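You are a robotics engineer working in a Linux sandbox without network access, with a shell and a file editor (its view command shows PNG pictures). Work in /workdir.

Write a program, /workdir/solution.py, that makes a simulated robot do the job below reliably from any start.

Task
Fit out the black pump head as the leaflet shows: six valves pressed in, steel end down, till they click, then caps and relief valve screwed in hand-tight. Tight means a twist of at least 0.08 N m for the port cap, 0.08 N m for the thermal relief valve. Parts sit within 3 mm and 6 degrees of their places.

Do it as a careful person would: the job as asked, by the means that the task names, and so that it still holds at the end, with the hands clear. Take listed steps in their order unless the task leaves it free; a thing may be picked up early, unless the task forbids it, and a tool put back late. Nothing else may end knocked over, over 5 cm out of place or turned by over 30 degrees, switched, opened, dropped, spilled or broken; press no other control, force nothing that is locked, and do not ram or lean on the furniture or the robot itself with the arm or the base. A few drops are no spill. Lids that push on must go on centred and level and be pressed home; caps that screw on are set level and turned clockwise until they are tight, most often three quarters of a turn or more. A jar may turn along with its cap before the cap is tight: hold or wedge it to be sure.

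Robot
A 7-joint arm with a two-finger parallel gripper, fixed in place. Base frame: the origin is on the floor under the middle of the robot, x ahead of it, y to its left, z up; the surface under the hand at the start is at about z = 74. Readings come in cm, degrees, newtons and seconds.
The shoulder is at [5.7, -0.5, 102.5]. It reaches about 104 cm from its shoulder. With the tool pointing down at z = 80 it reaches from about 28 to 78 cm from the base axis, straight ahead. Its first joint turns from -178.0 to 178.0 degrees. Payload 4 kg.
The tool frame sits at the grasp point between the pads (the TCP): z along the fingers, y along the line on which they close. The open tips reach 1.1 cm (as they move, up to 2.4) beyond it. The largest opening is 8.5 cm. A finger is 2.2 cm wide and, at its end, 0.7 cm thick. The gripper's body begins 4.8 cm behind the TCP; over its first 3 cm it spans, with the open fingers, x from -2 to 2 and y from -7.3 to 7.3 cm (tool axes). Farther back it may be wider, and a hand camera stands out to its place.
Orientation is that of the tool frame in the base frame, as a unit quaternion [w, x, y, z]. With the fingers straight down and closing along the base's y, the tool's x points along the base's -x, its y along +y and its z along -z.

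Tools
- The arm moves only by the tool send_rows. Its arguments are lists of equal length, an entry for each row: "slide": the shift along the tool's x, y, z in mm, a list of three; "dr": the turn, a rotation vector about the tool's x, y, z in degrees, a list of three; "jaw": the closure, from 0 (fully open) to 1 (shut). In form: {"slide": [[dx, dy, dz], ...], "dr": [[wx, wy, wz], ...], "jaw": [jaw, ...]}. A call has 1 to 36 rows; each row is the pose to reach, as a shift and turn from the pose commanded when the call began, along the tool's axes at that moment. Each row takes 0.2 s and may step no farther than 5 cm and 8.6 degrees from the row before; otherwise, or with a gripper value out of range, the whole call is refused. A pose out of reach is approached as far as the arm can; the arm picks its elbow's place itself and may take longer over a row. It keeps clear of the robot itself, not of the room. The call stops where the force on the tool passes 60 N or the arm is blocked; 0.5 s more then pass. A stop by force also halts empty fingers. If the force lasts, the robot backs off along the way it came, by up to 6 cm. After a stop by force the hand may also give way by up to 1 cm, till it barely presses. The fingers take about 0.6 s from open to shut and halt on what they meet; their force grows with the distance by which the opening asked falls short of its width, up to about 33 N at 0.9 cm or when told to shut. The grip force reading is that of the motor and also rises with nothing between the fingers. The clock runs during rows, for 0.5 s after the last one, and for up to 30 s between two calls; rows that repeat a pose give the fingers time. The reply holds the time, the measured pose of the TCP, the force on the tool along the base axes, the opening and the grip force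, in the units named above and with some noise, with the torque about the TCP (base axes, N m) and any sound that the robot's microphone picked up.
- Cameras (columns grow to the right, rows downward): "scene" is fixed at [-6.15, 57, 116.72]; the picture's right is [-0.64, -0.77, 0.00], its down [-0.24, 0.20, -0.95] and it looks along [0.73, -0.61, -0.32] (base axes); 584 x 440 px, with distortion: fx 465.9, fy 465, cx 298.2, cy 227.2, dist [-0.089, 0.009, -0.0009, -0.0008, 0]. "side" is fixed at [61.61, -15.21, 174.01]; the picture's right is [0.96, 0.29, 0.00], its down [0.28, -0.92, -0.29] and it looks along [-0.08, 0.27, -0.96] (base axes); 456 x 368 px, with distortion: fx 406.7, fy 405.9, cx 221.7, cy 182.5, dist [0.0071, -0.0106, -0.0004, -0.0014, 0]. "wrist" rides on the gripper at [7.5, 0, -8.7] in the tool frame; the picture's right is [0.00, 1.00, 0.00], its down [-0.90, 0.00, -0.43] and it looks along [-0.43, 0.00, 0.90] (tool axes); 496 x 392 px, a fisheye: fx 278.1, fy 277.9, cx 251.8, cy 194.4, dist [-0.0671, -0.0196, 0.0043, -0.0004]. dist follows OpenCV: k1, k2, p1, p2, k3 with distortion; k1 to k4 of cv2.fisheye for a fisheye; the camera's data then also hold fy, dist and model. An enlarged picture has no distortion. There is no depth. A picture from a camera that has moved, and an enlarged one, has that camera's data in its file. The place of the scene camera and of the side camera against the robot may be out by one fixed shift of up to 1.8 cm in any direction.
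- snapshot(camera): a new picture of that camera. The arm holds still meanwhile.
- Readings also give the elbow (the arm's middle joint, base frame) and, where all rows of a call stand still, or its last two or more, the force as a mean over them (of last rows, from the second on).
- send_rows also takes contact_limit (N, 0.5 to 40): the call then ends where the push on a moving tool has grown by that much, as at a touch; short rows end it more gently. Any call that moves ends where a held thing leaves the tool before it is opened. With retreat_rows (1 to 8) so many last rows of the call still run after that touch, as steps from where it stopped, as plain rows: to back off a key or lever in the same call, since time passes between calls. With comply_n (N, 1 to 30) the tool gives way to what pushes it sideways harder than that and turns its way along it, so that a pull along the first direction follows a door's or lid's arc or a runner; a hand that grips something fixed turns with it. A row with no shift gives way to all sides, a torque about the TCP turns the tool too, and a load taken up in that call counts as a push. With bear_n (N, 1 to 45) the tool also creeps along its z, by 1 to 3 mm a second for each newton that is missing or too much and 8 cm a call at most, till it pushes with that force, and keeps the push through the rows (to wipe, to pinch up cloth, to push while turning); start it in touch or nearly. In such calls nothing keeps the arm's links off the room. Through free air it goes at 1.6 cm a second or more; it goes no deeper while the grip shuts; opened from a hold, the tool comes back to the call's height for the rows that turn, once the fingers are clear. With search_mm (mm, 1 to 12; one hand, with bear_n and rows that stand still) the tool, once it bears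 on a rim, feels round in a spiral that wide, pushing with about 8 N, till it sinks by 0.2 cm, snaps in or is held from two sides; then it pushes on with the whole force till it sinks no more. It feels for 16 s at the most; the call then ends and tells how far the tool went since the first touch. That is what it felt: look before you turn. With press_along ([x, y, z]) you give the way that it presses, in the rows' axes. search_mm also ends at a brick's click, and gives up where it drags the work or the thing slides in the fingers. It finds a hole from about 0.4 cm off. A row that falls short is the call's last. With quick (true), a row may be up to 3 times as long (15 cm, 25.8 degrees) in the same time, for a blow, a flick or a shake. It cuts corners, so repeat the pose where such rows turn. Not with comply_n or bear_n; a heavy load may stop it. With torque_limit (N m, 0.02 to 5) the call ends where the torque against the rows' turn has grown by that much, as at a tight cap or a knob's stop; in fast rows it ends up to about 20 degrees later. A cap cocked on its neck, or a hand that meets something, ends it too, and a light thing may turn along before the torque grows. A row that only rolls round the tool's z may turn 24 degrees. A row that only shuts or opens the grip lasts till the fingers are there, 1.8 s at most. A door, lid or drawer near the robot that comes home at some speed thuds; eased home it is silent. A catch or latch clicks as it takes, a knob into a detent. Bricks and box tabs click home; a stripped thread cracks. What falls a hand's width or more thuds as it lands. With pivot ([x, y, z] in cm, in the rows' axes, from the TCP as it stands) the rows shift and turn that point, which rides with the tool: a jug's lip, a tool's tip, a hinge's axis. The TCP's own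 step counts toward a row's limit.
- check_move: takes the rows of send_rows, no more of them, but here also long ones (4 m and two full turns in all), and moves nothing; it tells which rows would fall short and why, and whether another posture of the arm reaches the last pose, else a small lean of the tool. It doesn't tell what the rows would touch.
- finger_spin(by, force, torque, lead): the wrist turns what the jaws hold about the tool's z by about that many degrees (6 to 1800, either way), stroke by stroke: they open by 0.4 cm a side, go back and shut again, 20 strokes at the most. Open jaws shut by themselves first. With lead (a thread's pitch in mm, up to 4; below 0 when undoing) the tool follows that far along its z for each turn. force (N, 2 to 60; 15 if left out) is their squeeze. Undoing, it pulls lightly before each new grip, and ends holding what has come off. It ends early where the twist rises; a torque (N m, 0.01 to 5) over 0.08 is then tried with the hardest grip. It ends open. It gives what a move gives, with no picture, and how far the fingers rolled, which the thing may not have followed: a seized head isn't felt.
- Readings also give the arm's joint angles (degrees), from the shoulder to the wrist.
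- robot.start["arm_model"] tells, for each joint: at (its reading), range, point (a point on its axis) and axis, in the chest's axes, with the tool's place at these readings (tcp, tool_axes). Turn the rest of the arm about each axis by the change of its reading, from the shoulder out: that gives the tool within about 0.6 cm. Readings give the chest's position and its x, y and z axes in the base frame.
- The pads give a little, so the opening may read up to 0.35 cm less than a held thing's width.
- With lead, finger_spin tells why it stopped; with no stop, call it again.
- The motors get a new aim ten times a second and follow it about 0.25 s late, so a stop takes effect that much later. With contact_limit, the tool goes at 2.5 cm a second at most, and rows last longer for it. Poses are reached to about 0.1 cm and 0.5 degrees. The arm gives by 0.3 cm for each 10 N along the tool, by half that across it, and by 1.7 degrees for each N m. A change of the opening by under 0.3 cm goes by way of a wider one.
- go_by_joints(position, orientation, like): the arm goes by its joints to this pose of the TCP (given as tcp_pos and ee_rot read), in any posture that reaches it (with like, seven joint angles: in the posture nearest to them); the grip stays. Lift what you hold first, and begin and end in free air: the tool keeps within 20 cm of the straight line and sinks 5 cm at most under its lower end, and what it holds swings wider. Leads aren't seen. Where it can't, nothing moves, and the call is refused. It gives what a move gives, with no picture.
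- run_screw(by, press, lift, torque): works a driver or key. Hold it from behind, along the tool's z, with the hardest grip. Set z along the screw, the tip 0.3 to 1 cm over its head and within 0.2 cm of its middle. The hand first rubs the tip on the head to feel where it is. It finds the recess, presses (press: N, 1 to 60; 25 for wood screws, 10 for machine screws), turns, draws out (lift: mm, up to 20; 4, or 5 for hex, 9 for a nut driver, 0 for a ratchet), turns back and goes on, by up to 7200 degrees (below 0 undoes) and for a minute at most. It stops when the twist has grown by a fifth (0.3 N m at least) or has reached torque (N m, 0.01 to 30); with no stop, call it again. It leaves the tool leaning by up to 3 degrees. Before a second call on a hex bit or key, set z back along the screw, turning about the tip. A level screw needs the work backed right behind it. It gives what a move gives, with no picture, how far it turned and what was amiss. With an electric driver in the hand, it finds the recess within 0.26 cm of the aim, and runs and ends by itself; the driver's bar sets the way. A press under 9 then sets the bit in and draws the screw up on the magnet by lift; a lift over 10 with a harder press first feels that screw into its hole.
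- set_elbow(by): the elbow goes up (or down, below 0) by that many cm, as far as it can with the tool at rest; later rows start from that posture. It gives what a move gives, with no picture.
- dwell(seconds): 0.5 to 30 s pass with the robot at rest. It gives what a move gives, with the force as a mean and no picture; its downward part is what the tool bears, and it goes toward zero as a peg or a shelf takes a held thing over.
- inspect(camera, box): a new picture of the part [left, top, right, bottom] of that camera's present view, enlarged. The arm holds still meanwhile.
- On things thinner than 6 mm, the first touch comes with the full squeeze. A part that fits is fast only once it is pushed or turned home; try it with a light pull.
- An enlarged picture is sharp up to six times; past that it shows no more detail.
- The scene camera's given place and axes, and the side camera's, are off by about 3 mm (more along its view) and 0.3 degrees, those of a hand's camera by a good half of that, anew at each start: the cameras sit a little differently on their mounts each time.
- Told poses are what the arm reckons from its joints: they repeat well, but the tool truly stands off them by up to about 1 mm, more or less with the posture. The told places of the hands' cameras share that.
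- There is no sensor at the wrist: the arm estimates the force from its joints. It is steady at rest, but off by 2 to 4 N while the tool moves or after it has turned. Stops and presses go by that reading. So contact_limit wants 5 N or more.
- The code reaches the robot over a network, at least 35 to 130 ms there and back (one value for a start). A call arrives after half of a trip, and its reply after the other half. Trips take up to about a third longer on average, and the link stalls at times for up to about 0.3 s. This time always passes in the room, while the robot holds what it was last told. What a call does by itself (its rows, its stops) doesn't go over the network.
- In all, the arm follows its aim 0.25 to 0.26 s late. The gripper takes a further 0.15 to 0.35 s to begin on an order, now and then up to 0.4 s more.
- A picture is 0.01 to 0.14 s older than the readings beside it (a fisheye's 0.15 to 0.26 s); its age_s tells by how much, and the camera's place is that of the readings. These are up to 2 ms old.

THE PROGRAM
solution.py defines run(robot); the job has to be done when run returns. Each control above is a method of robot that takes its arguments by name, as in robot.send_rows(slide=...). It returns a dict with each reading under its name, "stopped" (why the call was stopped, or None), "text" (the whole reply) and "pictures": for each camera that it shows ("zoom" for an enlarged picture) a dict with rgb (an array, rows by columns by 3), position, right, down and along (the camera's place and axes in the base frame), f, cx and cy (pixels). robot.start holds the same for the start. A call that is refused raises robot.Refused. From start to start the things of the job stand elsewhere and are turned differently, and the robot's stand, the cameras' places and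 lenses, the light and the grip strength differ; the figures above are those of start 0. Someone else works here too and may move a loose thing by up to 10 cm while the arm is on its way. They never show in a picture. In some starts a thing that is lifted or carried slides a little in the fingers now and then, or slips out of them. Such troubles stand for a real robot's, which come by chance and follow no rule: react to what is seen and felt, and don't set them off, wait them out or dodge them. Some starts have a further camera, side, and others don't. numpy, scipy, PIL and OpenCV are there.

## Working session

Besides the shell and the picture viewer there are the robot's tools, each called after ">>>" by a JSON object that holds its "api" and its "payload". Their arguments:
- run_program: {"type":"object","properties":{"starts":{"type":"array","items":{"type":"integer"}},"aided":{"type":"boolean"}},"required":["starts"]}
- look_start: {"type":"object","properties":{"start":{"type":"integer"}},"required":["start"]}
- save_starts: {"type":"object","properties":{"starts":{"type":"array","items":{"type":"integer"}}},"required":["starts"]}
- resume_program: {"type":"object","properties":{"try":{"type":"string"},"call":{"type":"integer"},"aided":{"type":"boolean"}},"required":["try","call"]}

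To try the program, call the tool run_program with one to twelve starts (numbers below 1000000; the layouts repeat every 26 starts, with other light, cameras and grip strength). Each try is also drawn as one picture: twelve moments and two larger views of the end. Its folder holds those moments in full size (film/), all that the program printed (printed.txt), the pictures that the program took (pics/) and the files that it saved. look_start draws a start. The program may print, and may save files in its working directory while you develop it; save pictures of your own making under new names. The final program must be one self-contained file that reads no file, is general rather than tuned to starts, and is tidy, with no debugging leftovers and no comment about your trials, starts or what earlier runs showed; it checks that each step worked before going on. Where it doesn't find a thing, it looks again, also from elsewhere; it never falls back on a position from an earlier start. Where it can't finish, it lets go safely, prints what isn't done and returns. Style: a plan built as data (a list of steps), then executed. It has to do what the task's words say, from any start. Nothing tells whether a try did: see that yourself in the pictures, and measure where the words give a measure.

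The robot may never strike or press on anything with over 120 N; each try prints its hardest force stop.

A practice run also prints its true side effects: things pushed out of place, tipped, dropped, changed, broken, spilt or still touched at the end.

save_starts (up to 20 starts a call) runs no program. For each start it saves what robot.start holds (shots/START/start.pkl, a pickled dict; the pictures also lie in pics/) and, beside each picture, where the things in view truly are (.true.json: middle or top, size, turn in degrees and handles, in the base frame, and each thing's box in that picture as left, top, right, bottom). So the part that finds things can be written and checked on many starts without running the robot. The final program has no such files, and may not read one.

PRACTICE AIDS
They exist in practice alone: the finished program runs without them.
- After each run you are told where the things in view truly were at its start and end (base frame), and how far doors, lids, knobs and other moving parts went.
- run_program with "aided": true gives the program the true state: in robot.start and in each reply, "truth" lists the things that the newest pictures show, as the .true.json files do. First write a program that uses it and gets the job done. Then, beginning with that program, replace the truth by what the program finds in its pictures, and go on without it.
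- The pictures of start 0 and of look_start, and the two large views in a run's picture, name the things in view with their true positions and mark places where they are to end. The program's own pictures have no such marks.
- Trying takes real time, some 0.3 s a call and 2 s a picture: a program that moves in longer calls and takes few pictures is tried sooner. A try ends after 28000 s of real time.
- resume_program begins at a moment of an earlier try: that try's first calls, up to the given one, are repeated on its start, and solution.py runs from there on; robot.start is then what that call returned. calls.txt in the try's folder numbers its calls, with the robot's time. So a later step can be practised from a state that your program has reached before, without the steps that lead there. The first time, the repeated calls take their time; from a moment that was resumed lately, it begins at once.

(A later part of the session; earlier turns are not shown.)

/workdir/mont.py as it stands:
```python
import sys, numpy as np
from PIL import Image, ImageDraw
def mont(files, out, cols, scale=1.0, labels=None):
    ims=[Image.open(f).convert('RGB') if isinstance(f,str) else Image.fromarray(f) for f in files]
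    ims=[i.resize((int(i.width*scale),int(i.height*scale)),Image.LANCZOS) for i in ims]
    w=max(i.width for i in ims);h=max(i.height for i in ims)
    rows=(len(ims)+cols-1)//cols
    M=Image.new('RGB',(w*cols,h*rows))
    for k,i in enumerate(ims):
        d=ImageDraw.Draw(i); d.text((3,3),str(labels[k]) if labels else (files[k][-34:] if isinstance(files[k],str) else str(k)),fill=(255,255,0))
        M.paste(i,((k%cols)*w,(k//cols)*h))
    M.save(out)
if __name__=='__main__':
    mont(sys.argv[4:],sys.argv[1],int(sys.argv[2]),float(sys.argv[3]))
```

```bash
cd /workdir && cat src/b_shape.py src/c_arm.py
```

```text
# ---------------------------------------------------------------- finding the parts

PALE, BRASS, BLACK, PLAIN = range(4)


class Shape:
    """A turned part. Each rim of its profile is (height, radius, bevel of a hexagon or 0, stuff up to the next)."""

    def __init__(self, profile, sides=48):
        z, r, bevel, stuff = np.array(profile, float).T
        self.height = z[-1]
        self.z, self.r = z - self.height / 2, r
        self.hexagon = bool(bevel.any())
        angles = np.arange(sides) * 360 / sides
        out = r[:, None] * np.where(bevel[:, None], 1 / np.cos(np.radians(wrap(angles, 60))), 1)
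        self.radius = out.max()
        rims = np.dstack([out[..., None] * heading(angles), self.z[:, None] + bevel[:, None] * (out - r[:, None])])
        self.rims, self.chords = (rims + np.roll(rims, -1, 1)) / 2, np.roll(rims, -1, 1) - rims
        rows = [(i, (k + 0.5) / n, n) for i in range(len(z) - 1)
                for n in [int(np.hypot(z[i + 1] - z[i], r[i + 1] - r[i]) / 0.15) + 1] for k in range(n)]
        self.band, share, count = (np.array(column) for column in zip(*rows))
        self.slants = (rims[self.band + 1] - rims[self.band]) / count[:, None, None]
        self.skin = rims[self.band] + self.slants * (share * count)[:, None, None]
        self.normals = np.cross(np.roll(self.skin, -1, 1) - self.skin, self.slants + np.roll(self.slants, -1, 1)) / 2
        self.stuff = stuff[self.band].astype(int)

    def visible(self, points, eye):
        toward = unit(eye - points)
        way = points[:, None] + toward[:, None] * np.geomspace(0.06, 4, 14)[:, None]
        inside = np.hypot(way[..., 0], way[..., 1]) < np.interp(way[..., 2], self.z, self.r, 0, 0) - 0.02
        return ~inside.any(1)

    def aspect(self, eye):
        """What shows from `eye`: edge points with their strokes, and skin points with their areas and stuffs."""
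        facing = np.sum(self.normals * unit(eye - self.skin), -1)
        front = facing > 0
        shown = np.zeros(self.rims.shape[:2], bool)
        for side in (0, 1):
            np.logical_or.at(shown, self.band + side, front)
        limb = front != np.roll(front, 1, 1)
        points, strokes = np.r_[self.rims[shown], self.skin[limb]], np.r_[self.chords[shown], self.slants[limb]]
        keep = self.visible(points, eye)
        front[:, 1::2] = False
        front[front] = self.visible(self.skin[front], eye)
        return points[keep], strokes[keep], self.skin[front], facing[front], self.stuff[np.nonzero(front)[0]]


SHAPES = {
    'valve': Shape([(0, 0.49, 0, PALE), (0, 0.88, 0, PLAIN), (0.06, 0.95, 0, PLAIN), (0.55, 0.95, 0, PLAIN),
                    (0.6, 0.84, 0, PALE), (0.85, 0.84, 0, PLAIN), (2.02, 0.84, 0, PALE), (2.24, 0.84, 0, PALE),
                    (2.4, 0.7, 0, PALE), (2.4, 0.19, 0, PALE)]),
    'cap': Shape([(0, 1.0, 0, BRASS), (0, 1.2, 0, BRASS), (0.12, 1.3, 0, BRASS), (0.66, 1.29, 0, BLACK),
                  (0.85, 1.29, 0, BRASS), (0.85, 1.52, 0, BRASS), (0.97, 1.52, 0, BRASS), (0.97, 1.35, 0.53, BRASS),
                  (2.2, 1.35, -0.53, BRASS), (2.2, 0.645, 0, BRASS)]),
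    'relief': Shape([(0, 0.01, 0, BRASS), (0, 0.7, 0, BRASS), (0.11, 0.8, 0, BRASS), (0.92, 0.8, 0, BRASS),
                     (0.92, 1.1, 0.53, BRASS), (1.73, 1.1, -0.53, BRASS), (1.73, 0.75, 0, BRASS),
                     (2.85, 0.75, 0, BLACK), (3.13, 0.85, 0, BLACK), (4.12, 0.85, 0, BLACK), (4.3, 0.66, 0, BLACK),
                     (4.3, 0.01, 0, BLACK)]),
}


class Clues:
    """A picture's edges, as doubled directions, and how much each pixel looks like each stuff."""

    def __init__(self, view, wood):
        self.view = view
        smooth = cv2.GaussianBlur(view.rgb.astype(np.float32), (0, 0), 1.2)
        light = np.log(smooth + 50)
        slopes = cv2.Sobel(light, -1, 1, 0) / 8 + 1j * cv2.Sobel(light, -1, 0, 1) / 8
        slope = np.take_along_axis(slopes, np.abs(slopes).argmax(-1)[..., None], -1)[..., 0]
        size = np.abs(slope)
        ridge = cv2.Canny(*(np.int16(part * 2e4) for part in (slope.real, slope.imag)), 1, 1, L2gradient=True) > 0
        floor = 0.003 + 1.5 * np.percentile(size, 30)
        edge = ridge * np.clip(size / floor - 1, 0, 1) * (slope / (size + 1e-9)) ** 2
        self.thin = np.dstack([edge.real, edge.imag]).astype(np.float32)
        red, green, blue = np.moveaxis(np.log(smooth + 10) - wood, -1, 0)
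        black = np.clip(-2 * red - 1.4, 0, 1)
        brass = np.clip(5 * (green - blue) - 0.5, 0, 1) * (1 - black)
        pale = np.clip(10 * (green - red) - 0.4, 0, 1) * (1 - brass) * (1 - black)
        glare = view.rgb[..., 1] > 248
        self.stuffs = np.dstack([np.maximum(pale, 0.6 * glare), np.maximum(brass, 0.6 * glare), black,
                                 np.full_like(black, 0.5)]).astype(np.float32)
        self.blurred = {}

    def scale(self, point):
        return self.view.picture['f'] / ((point - self.view.eye) @ self.view.axes[:, 2])

    def edges(self, blur, point):
        """The edges widened by about `blur` cm at the distance of `point`."""
        pixels = max(1.0, round(2 * blur * self.scale(point)) / 2)
        if pixels not in self.blurred:
            wide = cv2.GaussianBlur(self.thin, (0, 0), pixels) * 2.5 * pixels
            self.blurred[pixels] = wide / np.maximum(1, np.linalg.norm(wide, axis=-1, keepdims=True) ** 0.7)
        return self.blurred[pixels]


def pick_pixels(image, pixels):
    return np.stack([map_coordinates(layer, pixels[:, ::-1].T, order=1) for layer in np.moveaxis(image, -1, 0)], -1)


def sketch(shape, centre, rot, view, clear=None):
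    """The edges and skin of a part as they should show in a view."""
    points, strokes, skin, areas, stuffs = shape.aspect((view.eye - centre) @ rot)
    if clear is not None:
        keep = clear(centre + points @ rot.T)
        points, strokes = points[keep], strokes[keep]
    pixels = view.project(centre + points @ rot.T)
    along = (view.project(centre + (points + strokes) @ rot.T) - pixels) @ [1, 1j]
    doubled = -along ** 2 / (np.abs(along) + 1e-9) / np.abs(along).sum()
    return points, pixels, np.c_[doubled.real, doubled.imag], view.project(centre + skin @ rot.T), \
        np.eye(4)[stuffs] * areas[:, None] / areas.sum()


def agreement(shape, centre, rot, clues, clear=None):
    """How well edges and colours agree with a pose, each from 0 to about 1."""
    out = []
    for clue in clues:
        _, pixels, doubled, skin, stuffs = sketch(shape, centre, rot, clue.view, clear)
        out.append([np.sum(pick_pixels(clue.edges(0.025, centre), pixels) * doubled),
                    np.sum(pick_pixels(clue.stuffs, skin) * stuffs)])
    return np.mean(out, 0)


def scan(shape, rots, places, clues, cell=0.06):
    """For each orientation, the best of `places`: a list of (score, centre, rot)."""
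    middle = places.mean(0)
    prepared = []
    for clue in clues:
        shrink = 1 / (cell * clue.scale(middle))
        layers = np.dstack([clue.edges(0.07, middle), 0.5 * clue.stuffs])
        layers = cv2.warpAffine(layers, np.diag([shrink, shrink, 1])[:2],
                                tuple(int(n * shrink) for n in layers.shape[1::-1]))
        size = [next_fast_len(n + 40, True) for n in layers.shape[:2]]
        shifts = np.round((clue.view.project(places) - clue.view.project(middle)) * shrink).astype(int)
        prepared.append((clue.view, shrink, size, rfft2(np.moveaxis(layers, -1, 0), size), shifts))
    found = []
    for rot in rots:
        total = 0
        for view, shrink, size, spectrum, shifts in prepared:
            _, pixels, doubled, skin, stuffs = sketch(shape, middle, rot, view)
            stamp = np.zeros((*size, 6), np.float32)
            for at, layers, weights in ((pixels, stamp[..., :2], doubled), (skin, stamp[..., 2:], stuffs)):
                at = np.round(at * shrink).astype(int)
                np.add.at(layers, (at[:, 1] % size[0], at[:, 0] % size[1]), weights)
            match = irfft2(np.sum(spectrum * rfft2(np.moveaxis(stamp, -1, 0)).conj(), 0), size)
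            total = total + match[shifts[:, 1] % size[0], shifts[:, 0] % size[1]]
        found.append((total.max() / len(clues), places[total.argmax()], rot))
    return sorted(found, key=lambda f: -f[0])


def polish(shape, centre, rot, clues, freedoms, clear=None, blurs=(0.07, 0.035, 0.018)):
    """Slide and turn a pose along `freedoms` (rows of shift and turn) till the edges agree best."""
    for blur in blurs:
        drawn = [(clue.view, clue.edges(blur, centre), *sketch(shape, centre, rot, clue.view, clear)[:3:2])
                 for clue in clues]

        def posed(x):
            step = blur * x @ freedoms
            return centre + step[:3], Rotation.from_rotvec(step[3:]).as_matrix() @ rot

        def misfit(x):
            c, r = posed(x)
            return 0.001 * x @ x - np.mean([np.sum(pick_pixels(edges, view.project(c + points @ r.T)) * doubled)
                                            for view, edges, points, doubled in drawn])

        centre, rot = posed(minimize(misfit, np.zeros(len(freedoms)), method='L-BFGS-B',
                                     options={'eps': 0.02, 'maxiter': 12, 'ftol': 1e-4}).x)
    return centre, rot


# ---------------------------------------------------------------- the arm

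class Arm:
    """Moves the fingertips by poses (place, yaw, lean) and takes pictures with the hand's camera."""

    def __init__(self, robot):
        self.robot = robot
        self.mount = np.zeros(6)
        self.heard = ''
        model = robot.start['arm_model']['point']
        self.shoulder = np.array([*model[0][:2], model[1][2]]) + robot.start['chest position']
        self.note(robot.start)
        self.sync()
        self.jaw = float(np.clip(1 - self.width / 8.5, 0, 1))
        self.lens = robot.start['pictures']['wrist']
        first = View(self.lens)
        self.eye_in_hand = (first.eye - self.at) @ self.turned
        self.axes_in_hand = self.turned.T @ first.axes

    def note(self, reply):
        """Keep the readings; `at` and `turned` are measured, `tip` and `rot` commanded."""
        self.reply = reply
        self.turned = Rotation.from_quat(np.roll(reply['ee_rot'], -1)).as_matrix()
        self.at = reply['tcp_pos'] + TIP * self.turned[:, 2]
        self.width = reply['gripper_width']
        self.heard += ' '.join(line for line in reply['text'].splitlines() if line.startswith('heard'))

    def sync(self):
        """Take the measured pose as the commanded one, its yaw unwound as the joints are."""
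        self.tip, self.rot = self.at.copy(), self.turned.copy()
        q = self.reply['joint angles']
        rough = q[0] - q[2] * np.cos(np.radians(q[1])) - q[4] * np.cos(np.radians(q[1] + q[3])) + q[6]
        self.yaw = rough + wrap(azimuth(self.rot[:, 1]) + 90 - rough)
        self.lean = np.degrees(np.arctan2(self.rot[:2, 2] @ heading(self.yaw), -self.rot[2, 2]))

    def bearing(self, place):
        return azimuth(place[:2] - self.shoulder[:2])

    def stretch(self, tip, yaw, lean):
        return np.linalg.norm(tip - WRIST * hand_down(yaw, lean)[:, 2] - self.shoulder)

    def least_lean(self, tip, yaw, least=0):
        """The lean that brings a place within reach."""
        return next((lean for lean in range(least, 40) if self.stretch(tip, yaw, lean) < ARM_SPAN), 40)

    def raise_elbow(self, tip):
        """Go by the joints into the elbow-up posture, with the camera facing away from the robot."""
        yaw = self.bearing(tip)
        lean = self.least_lean(tip, yaw)
        rot = hand_down(yaw, lean)
        try:
            self.note(self.robot.go_by_joints(position=(tip - TIP * rot[:, 2]).tolist(),
                                              orientation=np.roll(Rotation.from_matrix(rot).as_quat(), 1).tolist(),
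                                              like=[float(yaw), 40, 0, 70, 0, 70, 0]))
            self.sync()
        except self.robot.Refused:
            self.move(tip, yaw, lean)

    def rows(self, poses):
        rots = np.array([hand_down(*pose[3:]) for pose in poses])
        shifts = poses[:, :3] - self.tip - TIP * (rots[:, :, 2] - self.rot[:, 2])
        return dict(slide=(10 * shifts @ self.rot).tolist(), jaw=[self.jaw] * len(poses),
                    dr=Rotation.from_matrix(self.rot.T @ rots).as_rotvec(degrees=True).tolist())

    def follow(self, path, width=None, step=4.0, rest=0, **options):
        """Run through poses in straight legs; True if the last one was reached."""
        if width is not None:
            self.jaw = float(np.clip(1 - width / 8.5, 0, 1))
        poses, last = [], np.r_[self.tip, self.yaw, self.lean]
        for pose in np.array(path, float):
            count = max(1, np.linalg.norm(pose[:3] - last[:3]) / step, np.linalg.norm(pose[3:] - last[3:]) / 7.5)
            poses += list(np.linspace(last, pose, int(np.ceil(count)) + 1)[1:])
            last = pose
        poses += [last] * rest
        for part in np.array_split(poses, -(-len(poses) // 23)):
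            self.note(self.robot.send_rows(**self.rows(part), **options))
            self.tip, (self.yaw, self.lean) = part[-1, :3], part[-1, 3:]
            self.rot = hand_down(self.yaw, self.lean)
            if self.reply['stopped']:
                self.sync()
                return False
        return np.linalg.norm(self.at - self.tip) < 0.8

    def move(self, tip=None, yaw=None, lean=None, **options):
        return self.follow([(*(self.tip if tip is None else tip), self.yaw if yaw is None else yaw,
                             self.lean if lean is None else lean)], **options)

    def travel(self, tip, yaw, lean, level, **options):
        """Go up to `level`, across, and down to a pose."""
        path = [(*self.tip[:2], level, self.yaw, self.lean)] if self.tip[2] < level - 0.3 else []
        path += [(*tip[:2], level, yaw, lean)] if tip[2] < level - 0.3 else []
        return self.follow(path + [(*tip, yaw, lean)], **options)

    def steer(self, point, goal):
        """Bring a point that rides with the hand exactly over a goal."""
        for _ in range(3):
            error = at_height(goal[:2] - (self.at + self.turned @ point)[:2], 0)
            if np.linalg.norm(error) < 0.035 or not self.move(self.tip + error):
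                break

    def spin(self, degrees):
        """Turn what is between the fingers clockwise; True if the twist rose to tight."""
        self.note(self.robot.finger_spin(by=degrees, force=20, torque=TIGHT, lead=1.5))
        self.sync()
        self.jaw = float(np.clip(1 - self.width / 8.5, 0, 1))
        return 'rose to the torque' in (self.reply['stopped'] or '')

    def snapshot(self):
        return View(self.robot.snapshot(camera='wrist')['pictures']['wrist'], self.mount)

    def zoom(self, centre, half):
        """An enlarged picture of the ball of radius `half` about `centre`."""
        axes = self.turned @ self.axes_in_hand
        now = View(dict(self.lens, position=self.at + self.turned @ self.eye_in_hand,
                        right=axes[:, 0], down=axes[:, 1], along=axes[:, 2]))
        size = np.clip(self.lens['f'] * np.arctan(half / np.linalg.norm(centre - now.eye)), 36, 190)
        middle = np.clip(now.project(centre), size, np.array(now.rgb.shape[1::-1]) - 1 - size)
        box = [int(v) for v in (*(middle - size), *(middle + size))]
        return View(self.robot.inspect(camera='wrist', box=box)['pictures']['zoom'], self.mount)

    def hides(self, points):
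        """Which points the open hand covers in its camera's picture."""
        x, y, z = np.moveaxis((points - self.at) @ self.turned - self.eye_in_hand, -1, 0)
        return (z < -x) | ((z < -1.9 * x) & (np.abs(y) > -0.36 * x))
```

```bash
cd /workdir && cat src/d_bench.py src/z_dev.py dev.py blk.py ld.py
```

```text
# ---------------------------------------------------------------- what is on the bench

class Thing:
    """Something loose. `kind` is None unless it is known as one of the parts."""

    def __init__(self, centre, rot=np.eye(3), kind=None):
        self.centre, self.rot, self.kind = centre, rot, kind
        self.examined = False

    def gap(self, points):
        radius, height = (SHAPES[self.kind].radius, SHAPES[self.kind].height) if self.kind else (1.4, 3.6)
        local = (points - self.centre) @ self.rot
        return block_gap(np.hypot(local[..., 0], local[..., 1]) - radius, np.abs(local[..., 2]) - height / 2)

    def drop(self):
        """From the middle down to the lowest point."""
        return -(SHAPES[self.kind].rims @ self.rot[2]).min()


def orientations(kind, tilts, step=12):
    """A part's orientations at these tilts of its axis."""
    spins = (0,) if not SHAPES[kind].hexagon else (0, 20, 40)
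    return [turn(UP, yaw) @ turn([0, 1, 0], tilt) @ turn(UP, spin) for tilt in tilts for spin in spins
            for yaw in (np.arange(0, 360, step / np.sin(np.radians(tilt))) if 0 < tilt < 180 else (0,))]


def best_match(guesses, clues, free):
    """The part that agrees best with the pictures, from guesses of (kind, centre, rot); None if none does."""
    best, found = 0.0, None
    for kind, centre, rot in guesses:
        centre, rot = polish(SHAPES[kind], centre, rot, clues, np.eye(6)[free])
        edges, colour = agreement(SHAPES[kind], centre, rot, clues)
        if edges > 0.5 and colour > 0.33 and edges + 0.5 * colour > best:
            best, found = edges + 0.5 * colour, Thing(centre, rot, kind)
    return found


class Bench:
    """The head, the loose things round it, and how far the bare top reaches."""
    CELL, HALF = 0.2, 40

    def __init__(self, head, rim):
        self.head, self.rim, self.z = head, rim, rim - RIM
        self.ports = at_height(port_places(head), rim)
        self.things, self.fitted = [], []
        self.wood = None
        self.cells = grid(head, self.HALF, self.CELL)
        self.bare = self.head_gap(at_height(self.cells, self.z)) < 2
        self.inland = np.zeros(self.bare.shape)

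    def head_gap(self, points):
        local = (points[..., :2] - self.head[:2]) @ turn(UP, self.head[2])[:2, :2]
        return np.min([block_gap((np.abs(local - middle) - half).max(-1), points[..., 2] - self.z - top)
                       for middle, half, top in BLOCKS], 0)

    def from_edge(self, points):
        """How far points lie inside the bare top."""
        cells = (points[..., 1::-1] - self.cells[0, 0, ::-1]) / self.CELL
        return map_coordinates(self.inland, np.moveaxis(cells, -1, 0), order=1, mode='nearest')

    def gap(self, points, but=None):
        """The least distance from each set of points to the head and the things."""
        gaps = [self.head_gap(points)] + [thing.gap(points) for thing in self.things + self.fitted if thing is not but]
        return np.min(gaps, (0, -1))

    def headroom(self, points):
        """The same for whatever stands beyond the bare top, taken as a steep bank."""
        return np.min(0.6 * (points[..., 2] - self.z) + 0.8 * self.from_edge(points), -1)

    def stands(self, part):
        return part.rot[2, 2] > 0.99 and abs(part.centre[2] - part.drop() - self.z) < 0.4

    def read(self, view, hides):
        """Add a wide picture to the map; forget what it shows to be gone, and return the new spots."""
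        points = at_height(self.cells, self.z + 1.2)
        colours = cv2.GaussianBlur(view.sample(points), (0, 0), 0.6)
        seen = view.sees(points, 12) & ~hides(points)
        toward = view.eye - points
        for rise in (0, 2, 4, 6):
            seen &= self.head_gap(points + toward * rise / toward[..., 2:] - 0.25 * rise * UP) > 0.3
        if self.wood is None:
            self.wood = np.median(np.log(colours[seen & (apart(points, self.head) < 18)] + 10), 0)
        red, green, blue = np.moveaxis(np.log(colours + 10) - self.wood, -1, 0)
        bare = seen & (np.abs(red - green) < 0.09) & (np.abs(green - blue - 0.03) < 0.15) & (red > -0.7)
        self.bare |= bare
        pieces = cv2.morphologyEx(np.uint8(self.bare), cv2.MORPH_OPEN, np.ones((7, 7)))
        top = cv2.morphologyEx(pieces, cv2.MORPH_CLOSE, np.ones((31, 31))) > 0
        self.inland = self.CELL * (distance_transform_edt(top) - distance_transform_edt(~top))

        def spread(image, cm):
            return cv2.GaussianBlur(image.astype(np.float32), (0, 0), cm / self.CELL)

        dx, dy = (cv2.Sobel(np.log(colours + 50), -1, *order) / 8 for order in ((1, 0), (0, 1)))
        weight = seen / (np.sum(dx * dx + dy * dy, -1) + 0.06 ** 2)
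        xx, yy, xy = (spread(weight * product.sum(-1), 0.55) for product in (dx * dx, dy * dy, dx * dy))
        busy = (xx + yy) / 2 - 1.25 * np.hypot((xx - yy) / 2, xy)
        clear = (spread(seen, 0.7) > 0.8) & (apart(points, view.eye) < 0.75 * toward[..., 2])
        peaks = (busy == maximum_filter(busy, 15)) & (busy > 0.15) & clear & (spread(bare, 2.5) > 0.35 * spread(seen, 2.5))
        for thing in list(self.things):
            near = apart(points, thing.centre) < 1.2
            if near.any() and clear[near].all() and busy[near].max() < 0.1:
                self.things.remove(thing)
        return [spot for spot in points[peaks] if all(apart(spot, thing.centre) > 2 for thing in self.things)]

    def recognise(self, clues, spot, kinds, reach=1.4, fallen=False):
        """The part near a spot of the bench, standing or (if `fallen`) resting in any way."""
        guesses = []
        for kind in kinds:
            for tilt in (0, 93, 180) if fallen else (0,):
                rots = orientations(kind, [tilt])
                height = min(Thing(spot, rot, kind).drop() for rot in rots)
                places = at_height(grid(spot, reach, 0.06), self.z + height).reshape(-1, 3)
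                guesses += [(kind, *found[1:]) for found in scan(SHAPES[kind], rots, places, clues)[:1 + 2 * (tilt == 93)]]
        return best_match(guesses, clues, list(range(6)) if fallen else [0, 1, 5])




# ================================================================ development wrapper
import functools, traceback
_run = run
_depth = [0]
def _fmt(v):
    if isinstance(v, Thing):
        return f"<{v.kind} {np.round(v.centre, 2).tolist()} tilt {np.degrees(np.arccos(np.clip(v.rot[2, 2], -1, 1))):.0f} az {azimuth(v.rot[:, 2]):.0f} x {azimuth(v.rot[:, 0]):.0f}>"
    if isinstance(v, np.ndarray): return str(np.round(v, 2).tolist()) if v.size < 8 else 'arr'
    if isinstance(v, (float, np.floating)): return f'{v:.2f}'
    if isinstance(v, Step): return f'{v.kind} {v.port}'
    if isinstance(v, (list, tuple)): return '(' + ','.join(_fmt(x) for x in v[:8]) + ')'
    if isinstance(v, (Clues, View, dict)) or callable(v): return '.'
    return str(v)
def _near(spy, c):
    T = spy.truth or []
    if not T: return ''
    t = min(T, key=lambda t: np.linalg.norm(np.subtract(t['centre'], c)))
    return f"T:{t['name'][:11]} {t['centre']} tilt {t['tilt']} yaw {t['yaw']}"
def _trace(cls, name, spy):
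    f = getattr(cls, name)
    @functools.wraps(f)
    def g(self, *a, **k):
        if name == 'fit': log('==', _fmt(a[0])); spy.step = _fmt(a[0])
        old = spy.tag; spy.tag = f'{getattr(spy, "step", "")}/{name}'
        if name not in ('recognise', 'read', 'standing_grip', 'turning_grip', 'free_place', 'locate'): log('>', name, _fmt(a))
        try: r = f(self, *a, **k)
        except Exception as e:
            log('!', name, repr(e)); raise
        finally: spy.tag = old
        x = ''
        if name == 'recognise': x = _fmt(a[1]) + ' ' + _near(spy, r.centre if r else a[1]) + ' ' + ' '.join(_AG[-12:]); _AG.clear()
        if name == 'measure_grip': x = _fmt(self.held.centre) + _fmt(self.held.rot[:, 2]) + _near(spy, self.arm.at) + ' ' + ' '.join(_AG); _AG.clear()
        if name in ('set_in', 'press', 'screw', 'put_down', 'feel'): x = _near(spy, self.arm.at - UP)
        if name == 'measure_head' and r: log('HEAD', self.bench.head.tolist(), self.arm.mount.tolist(), self.bench.rim)
        if name == 'survey': x = ' '.join(f'{t.kind}{np.round(t.centre[:2], 1).tolist()}' for t in self.bench.things); spy.maps.append((self.bench.bare.copy(), self.bench.inland.astype('f2'), self.bench.wood))
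        if r is not None or x: log('<', name, _fmt(r), x)
        return r
    setattr(cls, name, g)
_AG = []
_agreement = agreement
def agreement(shape, *a, **k):
    r = _agreement(shape, *a, **k)
    _AG.append([n for n, s in SHAPES.items() if s is shape][0][0] + '%.2f/%.2f' % tuple(r))
    return r
def print(*a):
    log('PRINT', *a); builtins.print(*a)
def run(robot):
    spy = Spy(robot); spy.maps = []; spy.step = ''
    for n in [n for n, f in vars(Job).items() if callable(f) and n not in ('__init__', 'clues', 'room', 'in_hand', 'check_grip', 'foot', 'look_at', 'let_go')]: _trace(Job, n, spy)
    _trace(Bench, 'recognise', spy)
    try: _run(spy)
    except Exception: log(traceback.format_exc()); raise
    finally:
        spy.save(); pickle.dump(spy.maps, open('maps.pkl', 'wb'))
import pickle, time, builtins
_LOG = open('log.txt', 'w')
def log(*a):
    builtins.print(*a, file=_LOG, flush=True)
def _short(s):
    return (s or '').replace('the force on the tool changed by as much as was asked', 'CONTACT').replace("; the commanded pose now lies on the row's line, as far along it as the tool got", '').replace('; the commanded pose is now the measured one', ';meas')
class Spy:
    """Logs every call."""
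    def __init__(s, robot):
        s._r = robot; s.start = robot.start; s.Refused = robot.Refused; s.truth = robot.start.get('truth'); s.n = 0; s.pics = []; s.last = robot.start; s.tag = ''; s.calls = []
    def __getattr__(s, name):
        f = getattr(s._r, name)
        def call(**k):
            r = f(**k); s.n += 1
            if r.get('truth') is not None: s.truth = r['truth']
            if 'tcp_pos' in r:
                s.last = r
                extra = [l for l in r['text'].split('\n') if not l.startswith(('t:', 'tcp_pos', 'ee_rot', 'force:', 'wrist_t', 'gripper_w', 'grip_f', 'elbow', 'chest', 'joint', 'mean force', 'stopped'))]
                o = {a: b for a, b in k.items() if a not in ('slide', 'dr', 'jaw', 'position', 'orientation', 'like')}
                log(f"  #{s.n} {name}{o or ''} t={r['t']} p={r['tcp_pos']} F={r['force']} w={r['gripper_width']} g={r['grip_force']} q={[round(x) for x in r['joint angles']]}", _short(r['stopped']), extra or '')
                s.calls.append(dict(n=s.n, name=name, tag=s.tag, **{a: b for a, b in r.items() if a != 'pictures'}))
            elif name == 'check_move':
                log(f"  #{s.n} check", r)
            for c, p in (r.get('pictures') or {}).items():
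                s.pics.append(dict(n=s.n, tag=s.tag, cam=k.get('camera'), pic=p, truth=r.get('truth'), tcp=s.last['tcp_pos'], rot=s.last['ee_rot'], width=s.last['gripper_width']))
            return r
        return call
    def save(s):
        pickle.dump(s.pics, open('pics.pkl', 'wb')); pickle.dump(s.calls, open('calls.pkl', 'wb'))

import sys,re
txt=open(f'runs/{sys.argv[1]}/log.txt').read()
full='-q' in sys.argv; nocalls='-n' in sys.argv
for i,blk in enumerate(txt.split('== ')):
    if (i and blk.startswith(tuple(a for a in sys.argv[2:] if a[0]!='-'))) or (i==0 and 'pre' in sys.argv):
        for l in blk.split('\n'):
            if nocalls and l.startswith('  #') and 'stopped' not in l and 'heard' not in l and 'spin' not in l: continue
            if not full: l=re.sub(r' q=\[[^]]*\]','',l)
            l=l.replace("; the commanded pose now lies on the row's line",'').replace('send_rows','').replace("'contact_limit': ",'cl').replace('stopped in row','stop')
            l=re.sub(r'CONTACT.*?(\[|$)',r'CONTACT \1',l)
            print(l[:250])
import pickle,re,time
exec(''.join(open(f).read() for f in sorted(__import__('glob').glob('src/[a-e]_*.py'))))
from mont import mont
NAME={'check valve':'valve','port cap':'cap','thermal relief valve':'relief'}
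def load(run):
    import os
    P=pickle.load(open(f'runs/{run}/pics.pkl','rb'))
    f=f'runs/{run}/log.txt' if os.path.exists(f'runs/{run}/log.txt') else f'runs/{run}/printed.txt'
    l=[l for l in open(f) if l.startswith('HEAD')][0]
    h,m=[np.array(eval(x)) for x in re.findall(r'\[.*?\]',l)[:2]]
    rim=float(l.split()[-1])
    v=View(P[0]['pic'],m);pts=at_height(grid(h[:2],14,.5),74)
    wood=np.log(np.median(v.sample(pts)[v.sees(pts)],0)+10)
    return P,h,m,rim,wood
def draw(shape,c,rot,view,im=None,col=(255,0,0),clear=None):
    im=view.rgb.copy() if im is None else im
    for p in sketch(shape,c,rot,view,clear)[1]: cv2.circle(im,(int(p[0]*16),int(p[1]*16)),16,col,-1,cv2.LINE_AA,4)
    return im
```

```bash
cd /workdir && cat src/e_job.py
```

```text
# ---------------------------------------------------------------- the job

class Trouble(Exception):
    """Something did not go as it should."""


class Slipped(Trouble):
    """The part is no longer between the fingers."""


class Job:
    def __init__(self, robot):
        self.arm = Arm(robot)
        self.bench = None
        self.held = None  # the part in the fingers, in the hand's frame
        self.aside = 0.0  # where the camera sees the middle between the fingers
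        self.rounds = 0

    @property
    def level(self):
        """The height at which the fingertips pass over everything."""
        return self.bench.rim + 4.6

    def clues(self, centre, half):
        return Clues(self.arm.zoom(centre, half), self.bench.wood)

    # ---- looking

    def find_head(self):
        arm, guess = self.arm, BENCH_GUESS + RIM
        view = View(arm.lens)
        for bearing in (0, -40, 40, -75, 75, None):
            score, head, _ = spot_head(view, view.eye[:2] + [8, 0], 45, [guess], range(0, 360, 3), 0.2)
            if score > 0.15 and self.measure_head(head, guess):
                return
            if bearing is not None:
                arm.move(at_height(arm.tip, max(arm.tip[2], guess + 18)))
                arm.raise_elbow(at_height(arm.shoulder[:2] + 50 * heading(bearing), guess + 24))
                arm.move(rest=1, width=8.5)
                view = arm.snapshot()
        raise Trouble('the pump head was not found')

    def measure_head(self, head, rim):
        """Fix the head's pose and the camera's mount by three pictures and a touch."""
        arm = self.arm
        bearing = arm.bearing(head)
        arm.raise_elbow(at_height(head[:2] - 4 * heading(bearing), rim + 14))
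        views = []
        for yaw in (bearing + 90, bearing - 90, bearing):
            arm.move(at_height(head[:2] - 4 * heading(yaw), rim + 6), yaw, 0, width=8.5, rest=2)
            views.append(arm.zoom(at_height(head, rim), 10))
        edges = [ring_edges(view, head, rim) for view in views]
        head, _, share = fit_head(views, edges, head, rim)
        if share < 0.6:
            return False
        rim = self.feel(port_places(head)[[0, 1, 3, 4]].mean(0), rim, 6, 1.2)
        arm.move(arm.tip + 4 * UP)
        if rim is None:
            return False
        head, arm.mount, _ = fit_head(views, edges, head, rim)
        self.bench = Bench(head, rim)
        return True

    def survey(self):
        """Look over the bench from a ring of places, other ones each time."""
        arm, bench = self.arm, self.bench
        first = arm.bearing(bench.head) + 30 * self.rounds
        self.rounds += 1
        for angle in first + np.arange(0, 360, 60):
            under = bench.head[:2] + 19 * heading(angle)
            yaw = arm.bearing(under)
            tip = at_height(under - 5 * heading(yaw), bench.z + 23)
            arm.travel(tip, yaw, arm.least_lean(tip, yaw, 10), self.level, width=8.5, rest=2)
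            for spot in bench.read(arm.snapshot(), arm.hides):
                part = bench.recognise([self.clues(spot, 4)], spot, KINDS)
                if part is None or all(apart(part.centre, thing.centre) > 1.5 for thing in bench.things):
                    bench.things.append(part or Thing(spot))
        bench.things = [thing for thing in bench.things if thing.kind or bench.from_edge(thing.centre[None]) > 0]

    def look_at(self, spot, half, sides):
        """Close pictures of a spot from several sides."""
        arm, clues = self.arm, []
        for side in sides:
            yaw = arm.bearing(spot) + side
            tip = at_height(spot[:2] - 2.5 * heading(yaw), max(self.level, spot[2] + 7))
            arm.travel(tip, yaw, arm.least_lean(tip, yaw), self.level, width=8.5, rest=2)
            clues.append(self.clues(spot, half))
        return clues

    def examine(self, thing):
        """Find out what an unknown thing is and how it lies."""
        bench = self.bench
        spot = at_height(thing.centre, bench.z + 1.2)
        part = bench.recognise(self.look_at(spot, 4.5, (-45, 45)), spot, KINDS, 2.0, fallen=True)
        thing.examined = True
        if part:
            bench.things = [other for other in bench.things
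                            if other is not thing and apart(other.centre, part.centre) > 1.8] + [part]

    def locate(self, kind):
        """A loose part of this kind, a standing one if there is one."""
        bench = self.bench
        for _ in range(3):
            unknown = sorted((thing for thing in bench.things if not thing.kind and not thing.examined),
                             key=lambda thing: apart(thing.centre, bench.head))
            for thing in [None] + unknown:
                if thing in bench.things:
                    self.examine(thing)
                parts = [part for part in bench.things if part.kind == kind]
                if parts:
                    return min(parts, key=lambda part: (not bench.stands(part), apart(part.centre, bench.head)))
            bench.things = [thing for thing in bench.things if thing.kind]
            self.survey()
        return None

    # ---- taking and putting down

    def room(self, tip, yaw, lean, width, but=None):
        """The least gap round the hand at a pose and on the way down to it."""
        points = tip + hand_outline(width) @ hand_down(yaw, lean).T
        return self.bench.gap(np.r_[points, points + 1.5 * UP, points + 3 * UP], but)

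    def standing_grip(self, part):
        """The pose (tip, yaw, lean) with most room to take a standing part from above."""
        arm, kind = self.arm, KINDS[part.kind]
        bearing = arm.bearing(part.centre)
        sides = np.arange(-90, 91, 10)
        if part.kind == 'cap':
            sides = wrap(azimuth(part.rot[:, 0]) + 30 - bearing, 60) + np.arange(-60, 61, 60)
        options = []
        for side in sides:
            yaw = bearing + side
            lean = arm.least_lean(at_height(part.centre, self.level + 1), yaw)
            tip = part.centre + UP * (SHAPES[part.kind].height / 2 - kind.depth + 1.1 * np.sin(np.radians(lean)))
            merit = min(self.room(tip, yaw, lean, kind.opening, part), 1.0) - 0.002 * abs(side) - 0.02 * lean
            options.append((merit, tip, yaw, lean))
        return max(options, key=lambda option: option[0])[1:]

    def take(self, part):
        """Check a standing part from just above it, and grip it."""
        arm, bench = self.arm, self.bench
        tip, yaw, lean = self.standing_grip(part)
        opening = KINDS[part.kind].opening
        arm.travel(at_height(tip, max(tip[2] + 3, bench.z + 5)), yaw, lean, self.level, width=opening, rest=2)
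        bench.things.remove(part)
        seen = bench.recognise([self.clues(part.centre, 3.2)], part.centre, [part.kind], 0.8)
        if seen is None:
            raise Trouble('the part is not where it was')
        if part.kind == 'cap':
            yaw += wrap(azimuth(seen.rot[:, 0]) + 30 - yaw, 60)
        self.grip(seen, tip + at_height(seen.centre - part.centre, 0), yaw, lean)

    def grip(self, part, tip, yaw, lean):
        arm = self.arm
        tip = tip - self.aside * hand_down(yaw, lean)[:, 1]
        arm.move(at_height(tip, arm.tip[2]), yaw, lean)
        arm.move(tip, contact_limit=8, step=0.5)
        if arm.at[2] > tip[2] + 0.4:
            raise Trouble('the fingers met something on the way down')
        arm.move(width=0, rest=1)
        if arm.width < 1.2:
            raise Trouble('the fingers shut on nothing')
        centre = (part.centre - arm.at) @ arm.turned
        self.held = Thing(np.array([centre[0], self.aside, centre[2]]), arm.turned.T @ part.rot, part.kind)

    def in_hand(self, tip, rot):
        """The held part as it is with the hand at that pose."""
        return Thing(tip + rot @ self.held.centre, rot @ self.held.rot, self.held.kind)

    def check_grip(self):
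        if self.arm.width < 1.2:
            raise Slipped('the part slipped out of the fingers')

    def carry(self, goal, yaw, lean, above):
        """Bring the held part's lowest point to `above` over a goal; returns the tips' place for the goal itself."""
        arm = self.arm
        part = self.in_hand(np.zeros(3), hand_down(yaw, lean))
        tip = goal - part.centre + part.drop() * UP
        level = self.bench.rim + 2.6 + tip[2] - goal[2]
        arrived = arm.travel(tip + above * UP, yaw, lean, level, step=3, rest=2)
        self.check_grip()
        if not arrived:
            raise Trouble('the arm did not get there')
        return tip

    def let_go(self, opening):
        self.arm.move(width=opening)
        self.held = None

    def free_place(self, leans):
        """A roomy spot of the bench and a yaw at which the hand can work there with these leans."""
        arm, bench = self.arm, self.bench
        spots = at_height(bench.cells[::10, ::10].reshape(-1, 2), bench.z + 1.2)
        space = np.minimum(bench.gap(spots[:, None]), bench.from_edge(spots) - 3)
        options = []
        for spot, free in zip(spots[space > 2], space[space > 2]):
            for yaw in arm.bearing(spot) + np.array([-90, -65, 65, 90]):
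                if apart(spot, arm.shoulder) > 32 and all(42 < arm.stretch(spot, yaw, lean) < 68 for lean in leans):
                    points = np.concatenate([spot + hand_outline(4.5) @ hand_down(yaw, lean).T for lean in leans])
                    merit = min(bench.gap(points), bench.headroom(points), 2.5) + 0.2 * min(free, 6)
                    options.append((merit - 0.005 * apart(spot, arm.at), at_height(spot, bench.z), yaw))
        if not options:
            raise Trouble('there is no room on the bench')
        return max(options, key=lambda option: option[0])[1:]

    def put_down(self, lean):
        """Set the held part on the bench with the hand at that lean, and return it as an unknown thing."""
        arm = self.arm
        spot, yaw = self.free_place((-30, 60))
        tip = self.carry(spot, yaw, lean, 2.0)
        arm.move(tip - 0.5 * UP, contact_limit=6, step=0.3)
        thing = Thing(at_height(self.in_hand(arm.at, arm.turned).centre, spot[2] + 1.2))
        self.let_go(arm.width + 1.4)
        arm.move(arm.tip + 3 * UP, step=1)
        self.bench.things.append(thing)
        return thing

    def turning_grip(self, part):
        """A pose to take a fallen part, and the lean that sets it down as nearly upright as can be."""
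        arm, bench, axis = self.arm, self.bench, part.rot[:, 2]
        station = part.centre + axis * (KINDS[part.kind].station - SHAPES[part.kind].height / 2)
        bearing = arm.bearing(station)
        if abs(axis[2]) > 0.97:
            yaws = azimuth(part.rot[:, 0]) + 30 + np.arange(0, 360, 60 if part.kind == 'cap' else 15)
        else:
            yaws = azimuth(axis) + np.array([0, 180])
        options = []
        for yaw in bearing + wrap(yaws - bearing):
            tilt = np.degrees(np.arctan2(axis[:2] @ heading(yaw), axis[2]))
            for lean in range(-35, 61, 5):
                rot = hand_down(yaw, lean)
                stretch = arm.stretch(station + 5 * UP, yaw, lean)
                if abs(yaw - bearing) > 115 or not (42 if lean > 30 else 30) < stretch < ARM_SPAN:
                    continue
                for deeper in (0.7, 0.4, 0.15):
                    tip = station + deeper * rot[:, 2]
                    points = tip + hand_outline(KINDS[part.kind].opening + 0.6) @ rot.T
                    tip = tip + UP * max(0, bench.z + 0.15 - points[:, 2].min())
                    room = self.room(tip, yaw, lean, KINDS[part.kind].opening + 0.6, part)
                    if abs(lean) > 20:
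                        room = min(room, bench.headroom(points) + 1)
                    across, _, beyond = (tip - station) @ rot
                    merit = 3 * min(room, 0.4) + 1.5 * min(beyond, 0.3) + 0.2 * beyond - 0.3 * abs(across)
                    for goal in (0, -90, 90):
                        last = wrap(lean + tilt - goal)
                        if -36 <= last <= 63:
                            cost = 0.8 * (goal != 0) + 0.002 * (abs(lean - 12) + abs(last - 12) + abs(yaw - bearing))
                            options.append((merit - cost, tip, yaw, lean, last))
        if not options:
            raise Trouble('the fallen part is out of reach')
        return max(options, key=lambda option: option[0])[1:]

    def turn_over(self, part):
        """Take a fallen part and set it down again, upright or a quarter turn from it."""
        arm = self.arm
        self.bench.things.remove(part)
        tip, yaw, lean, last = self.turning_grip(part)
        if not arm.travel(tip + 3.5 * UP, yaw, lean, self.level + 2, width=KINDS[part.kind].opening + 0.6):
            raise Trouble('the arm did not get there')
        self.grip(part, tip, yaw, lean)
        self.examine(self.put_down(last))

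    # ---- fitting

    def measure_grip(self):
        """See how the part sits in the fingers now."""
        arm, shape = self.arm, SHAPES[self.held.kind]
        part, (ahead, across, _) = self.in_hand(arm.at, arm.turned), arm.turned.T
        clues = [self.clues(part.centre - 0.3 * UP, 3)]

        def between_fingers(points):
            return np.abs((points - arm.at) @ across - self.aside) < arm.width / 2

        shifts = np.mgrid[-0.3:0.31:0.06, -0.24:0.25:0.06, -1.2:0.31:0.06].reshape(3, -1).T
        places = part.centre + shifts @ np.array([np.cross(UP, across), across, UP])
        rots = [turn(across, pitch) @ part.rot for pitch in range(-18, 19, 6)]
        guesses = [(part.centre, part.rot)] + [found[1:] for found in scan(shape, rots, places, clues)[:2]]
        free = np.array([[*ahead, 0, 0, 0], [*across, 0, 0, 0], [*arm.turned[:, 2], 0, 0, 0],
                         [0, 0, 0, *across / 2], [0, 0, 0, *UP]])
        fits = [polish(shape, *guess, clues, free, between_fingers) for guess in guesses]
        scores = [agreement(shape, *fit, clues, between_fingers)[0] for fit in fits]
        if max(scores) < 0.45:
            raise Trouble('the part does not sit in the fingers as it should')
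        centre, rot = fits[np.argmax(scores)]
        self.held = Thing((centre - arm.at) @ arm.turned, arm.turned.T @ rot, self.held.kind)
        self.aside = self.held.centre[1]

    def set_in(self, port):
        """Carry the held part to a port and lower it in; let go only once it is deep enough."""
        arm, name = self.arm, self.held.kind
        kind, place = KINDS[name], self.bench.ports[port]
        bearing = arm.bearing(place)
        yaw = bearing + wrap(self.bench.head[2] + 45 - bearing, 90)
        mouth = KINDS['valve'].stand if name == 'cap' else 0.0
        for miss in ((0, 0), (0, 0), (0.1, 0), (-0.1, 0), (0, 0.1), (0, -0.1)):
            if apart(arm.at, place) > 3:
                self.carry(place, yaw, arm.lean, 2.0)
            else:
                arm.move(arm.tip + UP * (place[2] + 2.0 - self.foot()[2]), step=1, rest=1)
            self.check_grip()
            self.measure_grip()
            axis = self.held.rot[:, 2]
            lean = np.degrees(np.arctan2(axis[0], -axis[2]))
            foot = self.held.centre - axis * SHAPES[name].height / 2
            tip = place + [*miss, 0] - hand_down(yaw, lean) @ foot
            lowest = max(tip[2] - kind.sink - 0.4, place[2] + 1.1 * abs(np.sin(np.radians(lean))) + 0.03)
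            arm.follow([(*tip[:2], arm.tip[2], yaw, lean), (*tip[:2], tip[2] + mouth + 0.4, yaw, lean)], step=0.6)
            arm.steer(foot, place + [*miss, 0])
            arm.move(at_height(arm.tip, lowest), contact_limit=7, step=0.25)
            self.check_grip()
            if place[2] - self.foot()[2] > kind.sink - (0.3 if name == 'valve' else 0.2):
                return self.let_go(arm.width + 0.8)
        raise Trouble('the part does not go into its port')

    def foot(self):
        part = self.in_hand(self.arm.at, self.arm.turned)
        return part.centre - part.rot[:, 2] * SHAPES[part.kind].height / 2

    def feel(self, place, top, force, above=0.8):
        """Push down with shut fingertips on what should reach up to `top`; its true height, or None."""
        arm = self.arm
        start = at_height(place, top + above) - self.aside * hand_down(arm.yaw)[:, 1]
        arm.travel(start, arm.yaw, 0, top + above)
        arm.move(width=0)
        return None if arm.move(start - 2 * above * UP, contact_limit=force, step=0.25) else arm.at[2]

    def press(self, step):
        """Press a valve till it clicks."""
        home = self.bench.rim + KINDS[step.kind].stand
        self.arm.heard = ''
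        for force in (14, 22, 30):
            top = self.feel(self.bench.ports[step.port], home, force)
            self.arm.move(at_height(self.arm.tip, home + 1.2))
            if top is None or top > home + 0.45:
                break
            if 'snap' in self.arm.heard or top < home + 0.05:
                return
        raise Trouble('the valve did not click home')

    def screw(self, step):
        """Turn a part in till it is tight, and feel that it has gone down."""
        arm, place, kind = self.arm, self.bench.ports[step.port], KINDS[step.kind]
        top, yaw = place[2] - kind.sink + SHAPES[step.kind].height, arm.yaw
        for _ in range(4):
            grip = at_height(place, top - 0.55 * kind.depth) - self.aside * hand_down(yaw)[:, 1]
            arm.move(at_height(grip, max(grip[2], arm.tip[2])), yaw, 0, width=kind.opening, step=1)
            arm.move(grip, contact_limit=8, step=0.4)
            tight = arm.spin(1260)
            arm.move(at_height(arm.tip, top + 0.8))
            arm.move(yaw=yaw, lean=0)
            top = self.feel(place, top - 0.3, 6)
            if top is None:
                break
            arm.move(at_height(arm.tip, top + 0.8))
            if tight and top < place[2] + kind.stand + 0.12:
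                return
        raise Trouble(f'the {kind.name} did not screw home')

    def fit(self, step):
        """Carry out one step of the plan, trying again where something goes wrong."""
        bench, kind = self.bench, KINDS[step.kind]
        for _ in range(12):
            part = self.locate(step.kind)
            if part is None:
                raise Trouble(f'no {kind.name} was found')
            try:
                if not bench.stands(part):
                    self.turn_over(part)
                    continue
                self.take(part)
                self.set_in(step.port)
                getattr(self, step.fastening)(step)
            except Trouble as trouble:
                print(f'{kind.name} {step.port + 1}: {trouble}; looking again')
                self.recover()
            else:
                centre = bench.ports[step.port] + UP * (kind.stand - SHAPES[step.kind].height / 2)
                bench.fitted.append(Thing(centre, kind=step.kind))
                return
        raise Trouble(f'the {kind.name} could not be fitted')

    def clear_away(self):
        """Put down what is held and lift the open hand clear."""
        arm = self.arm
        try:
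            if self.held and arm.width > 1.2:
                self.put_down(np.clip(arm.lean, -30, 60))
        except Trouble as trouble:
            print(trouble)
        self.let_go(max(arm.width + 0.8, 2.8))
        arm.move(at_height(arm.tip, max(arm.tip[2], self.level + 3)))

    def recover(self):
        arm, bench = self.arm, self.bench
        known = list(bench.things)
        self.clear_away()
        arm.raise_elbow(at_height(bench.head, bench.z + 23))
        self.survey()
        for thing in [thing for thing in bench.things if not thing.kind and thing not in known]:
            if thing in bench.things:
                self.examine(thing)


def run(robot):
    job, left = Job(robot), list(PLAN)
    try:
        job.find_head()
        job.survey()
        while left:
            job.fit(left[0])
            left.pop(0)
    except (Trouble, robot.Refused) as trouble:
        print(f'Stopped: {trouble}.')
    if job.bench:
        job.clear_away()
        job.arm.move(job.arm.tip + 8 * UP)
    if left:
        print('Not done:', ', '.join(f'{KINDS[step.kind].name} {step.port + 1}' for step in left))
    else:
        print('All parts are fitted.')
```

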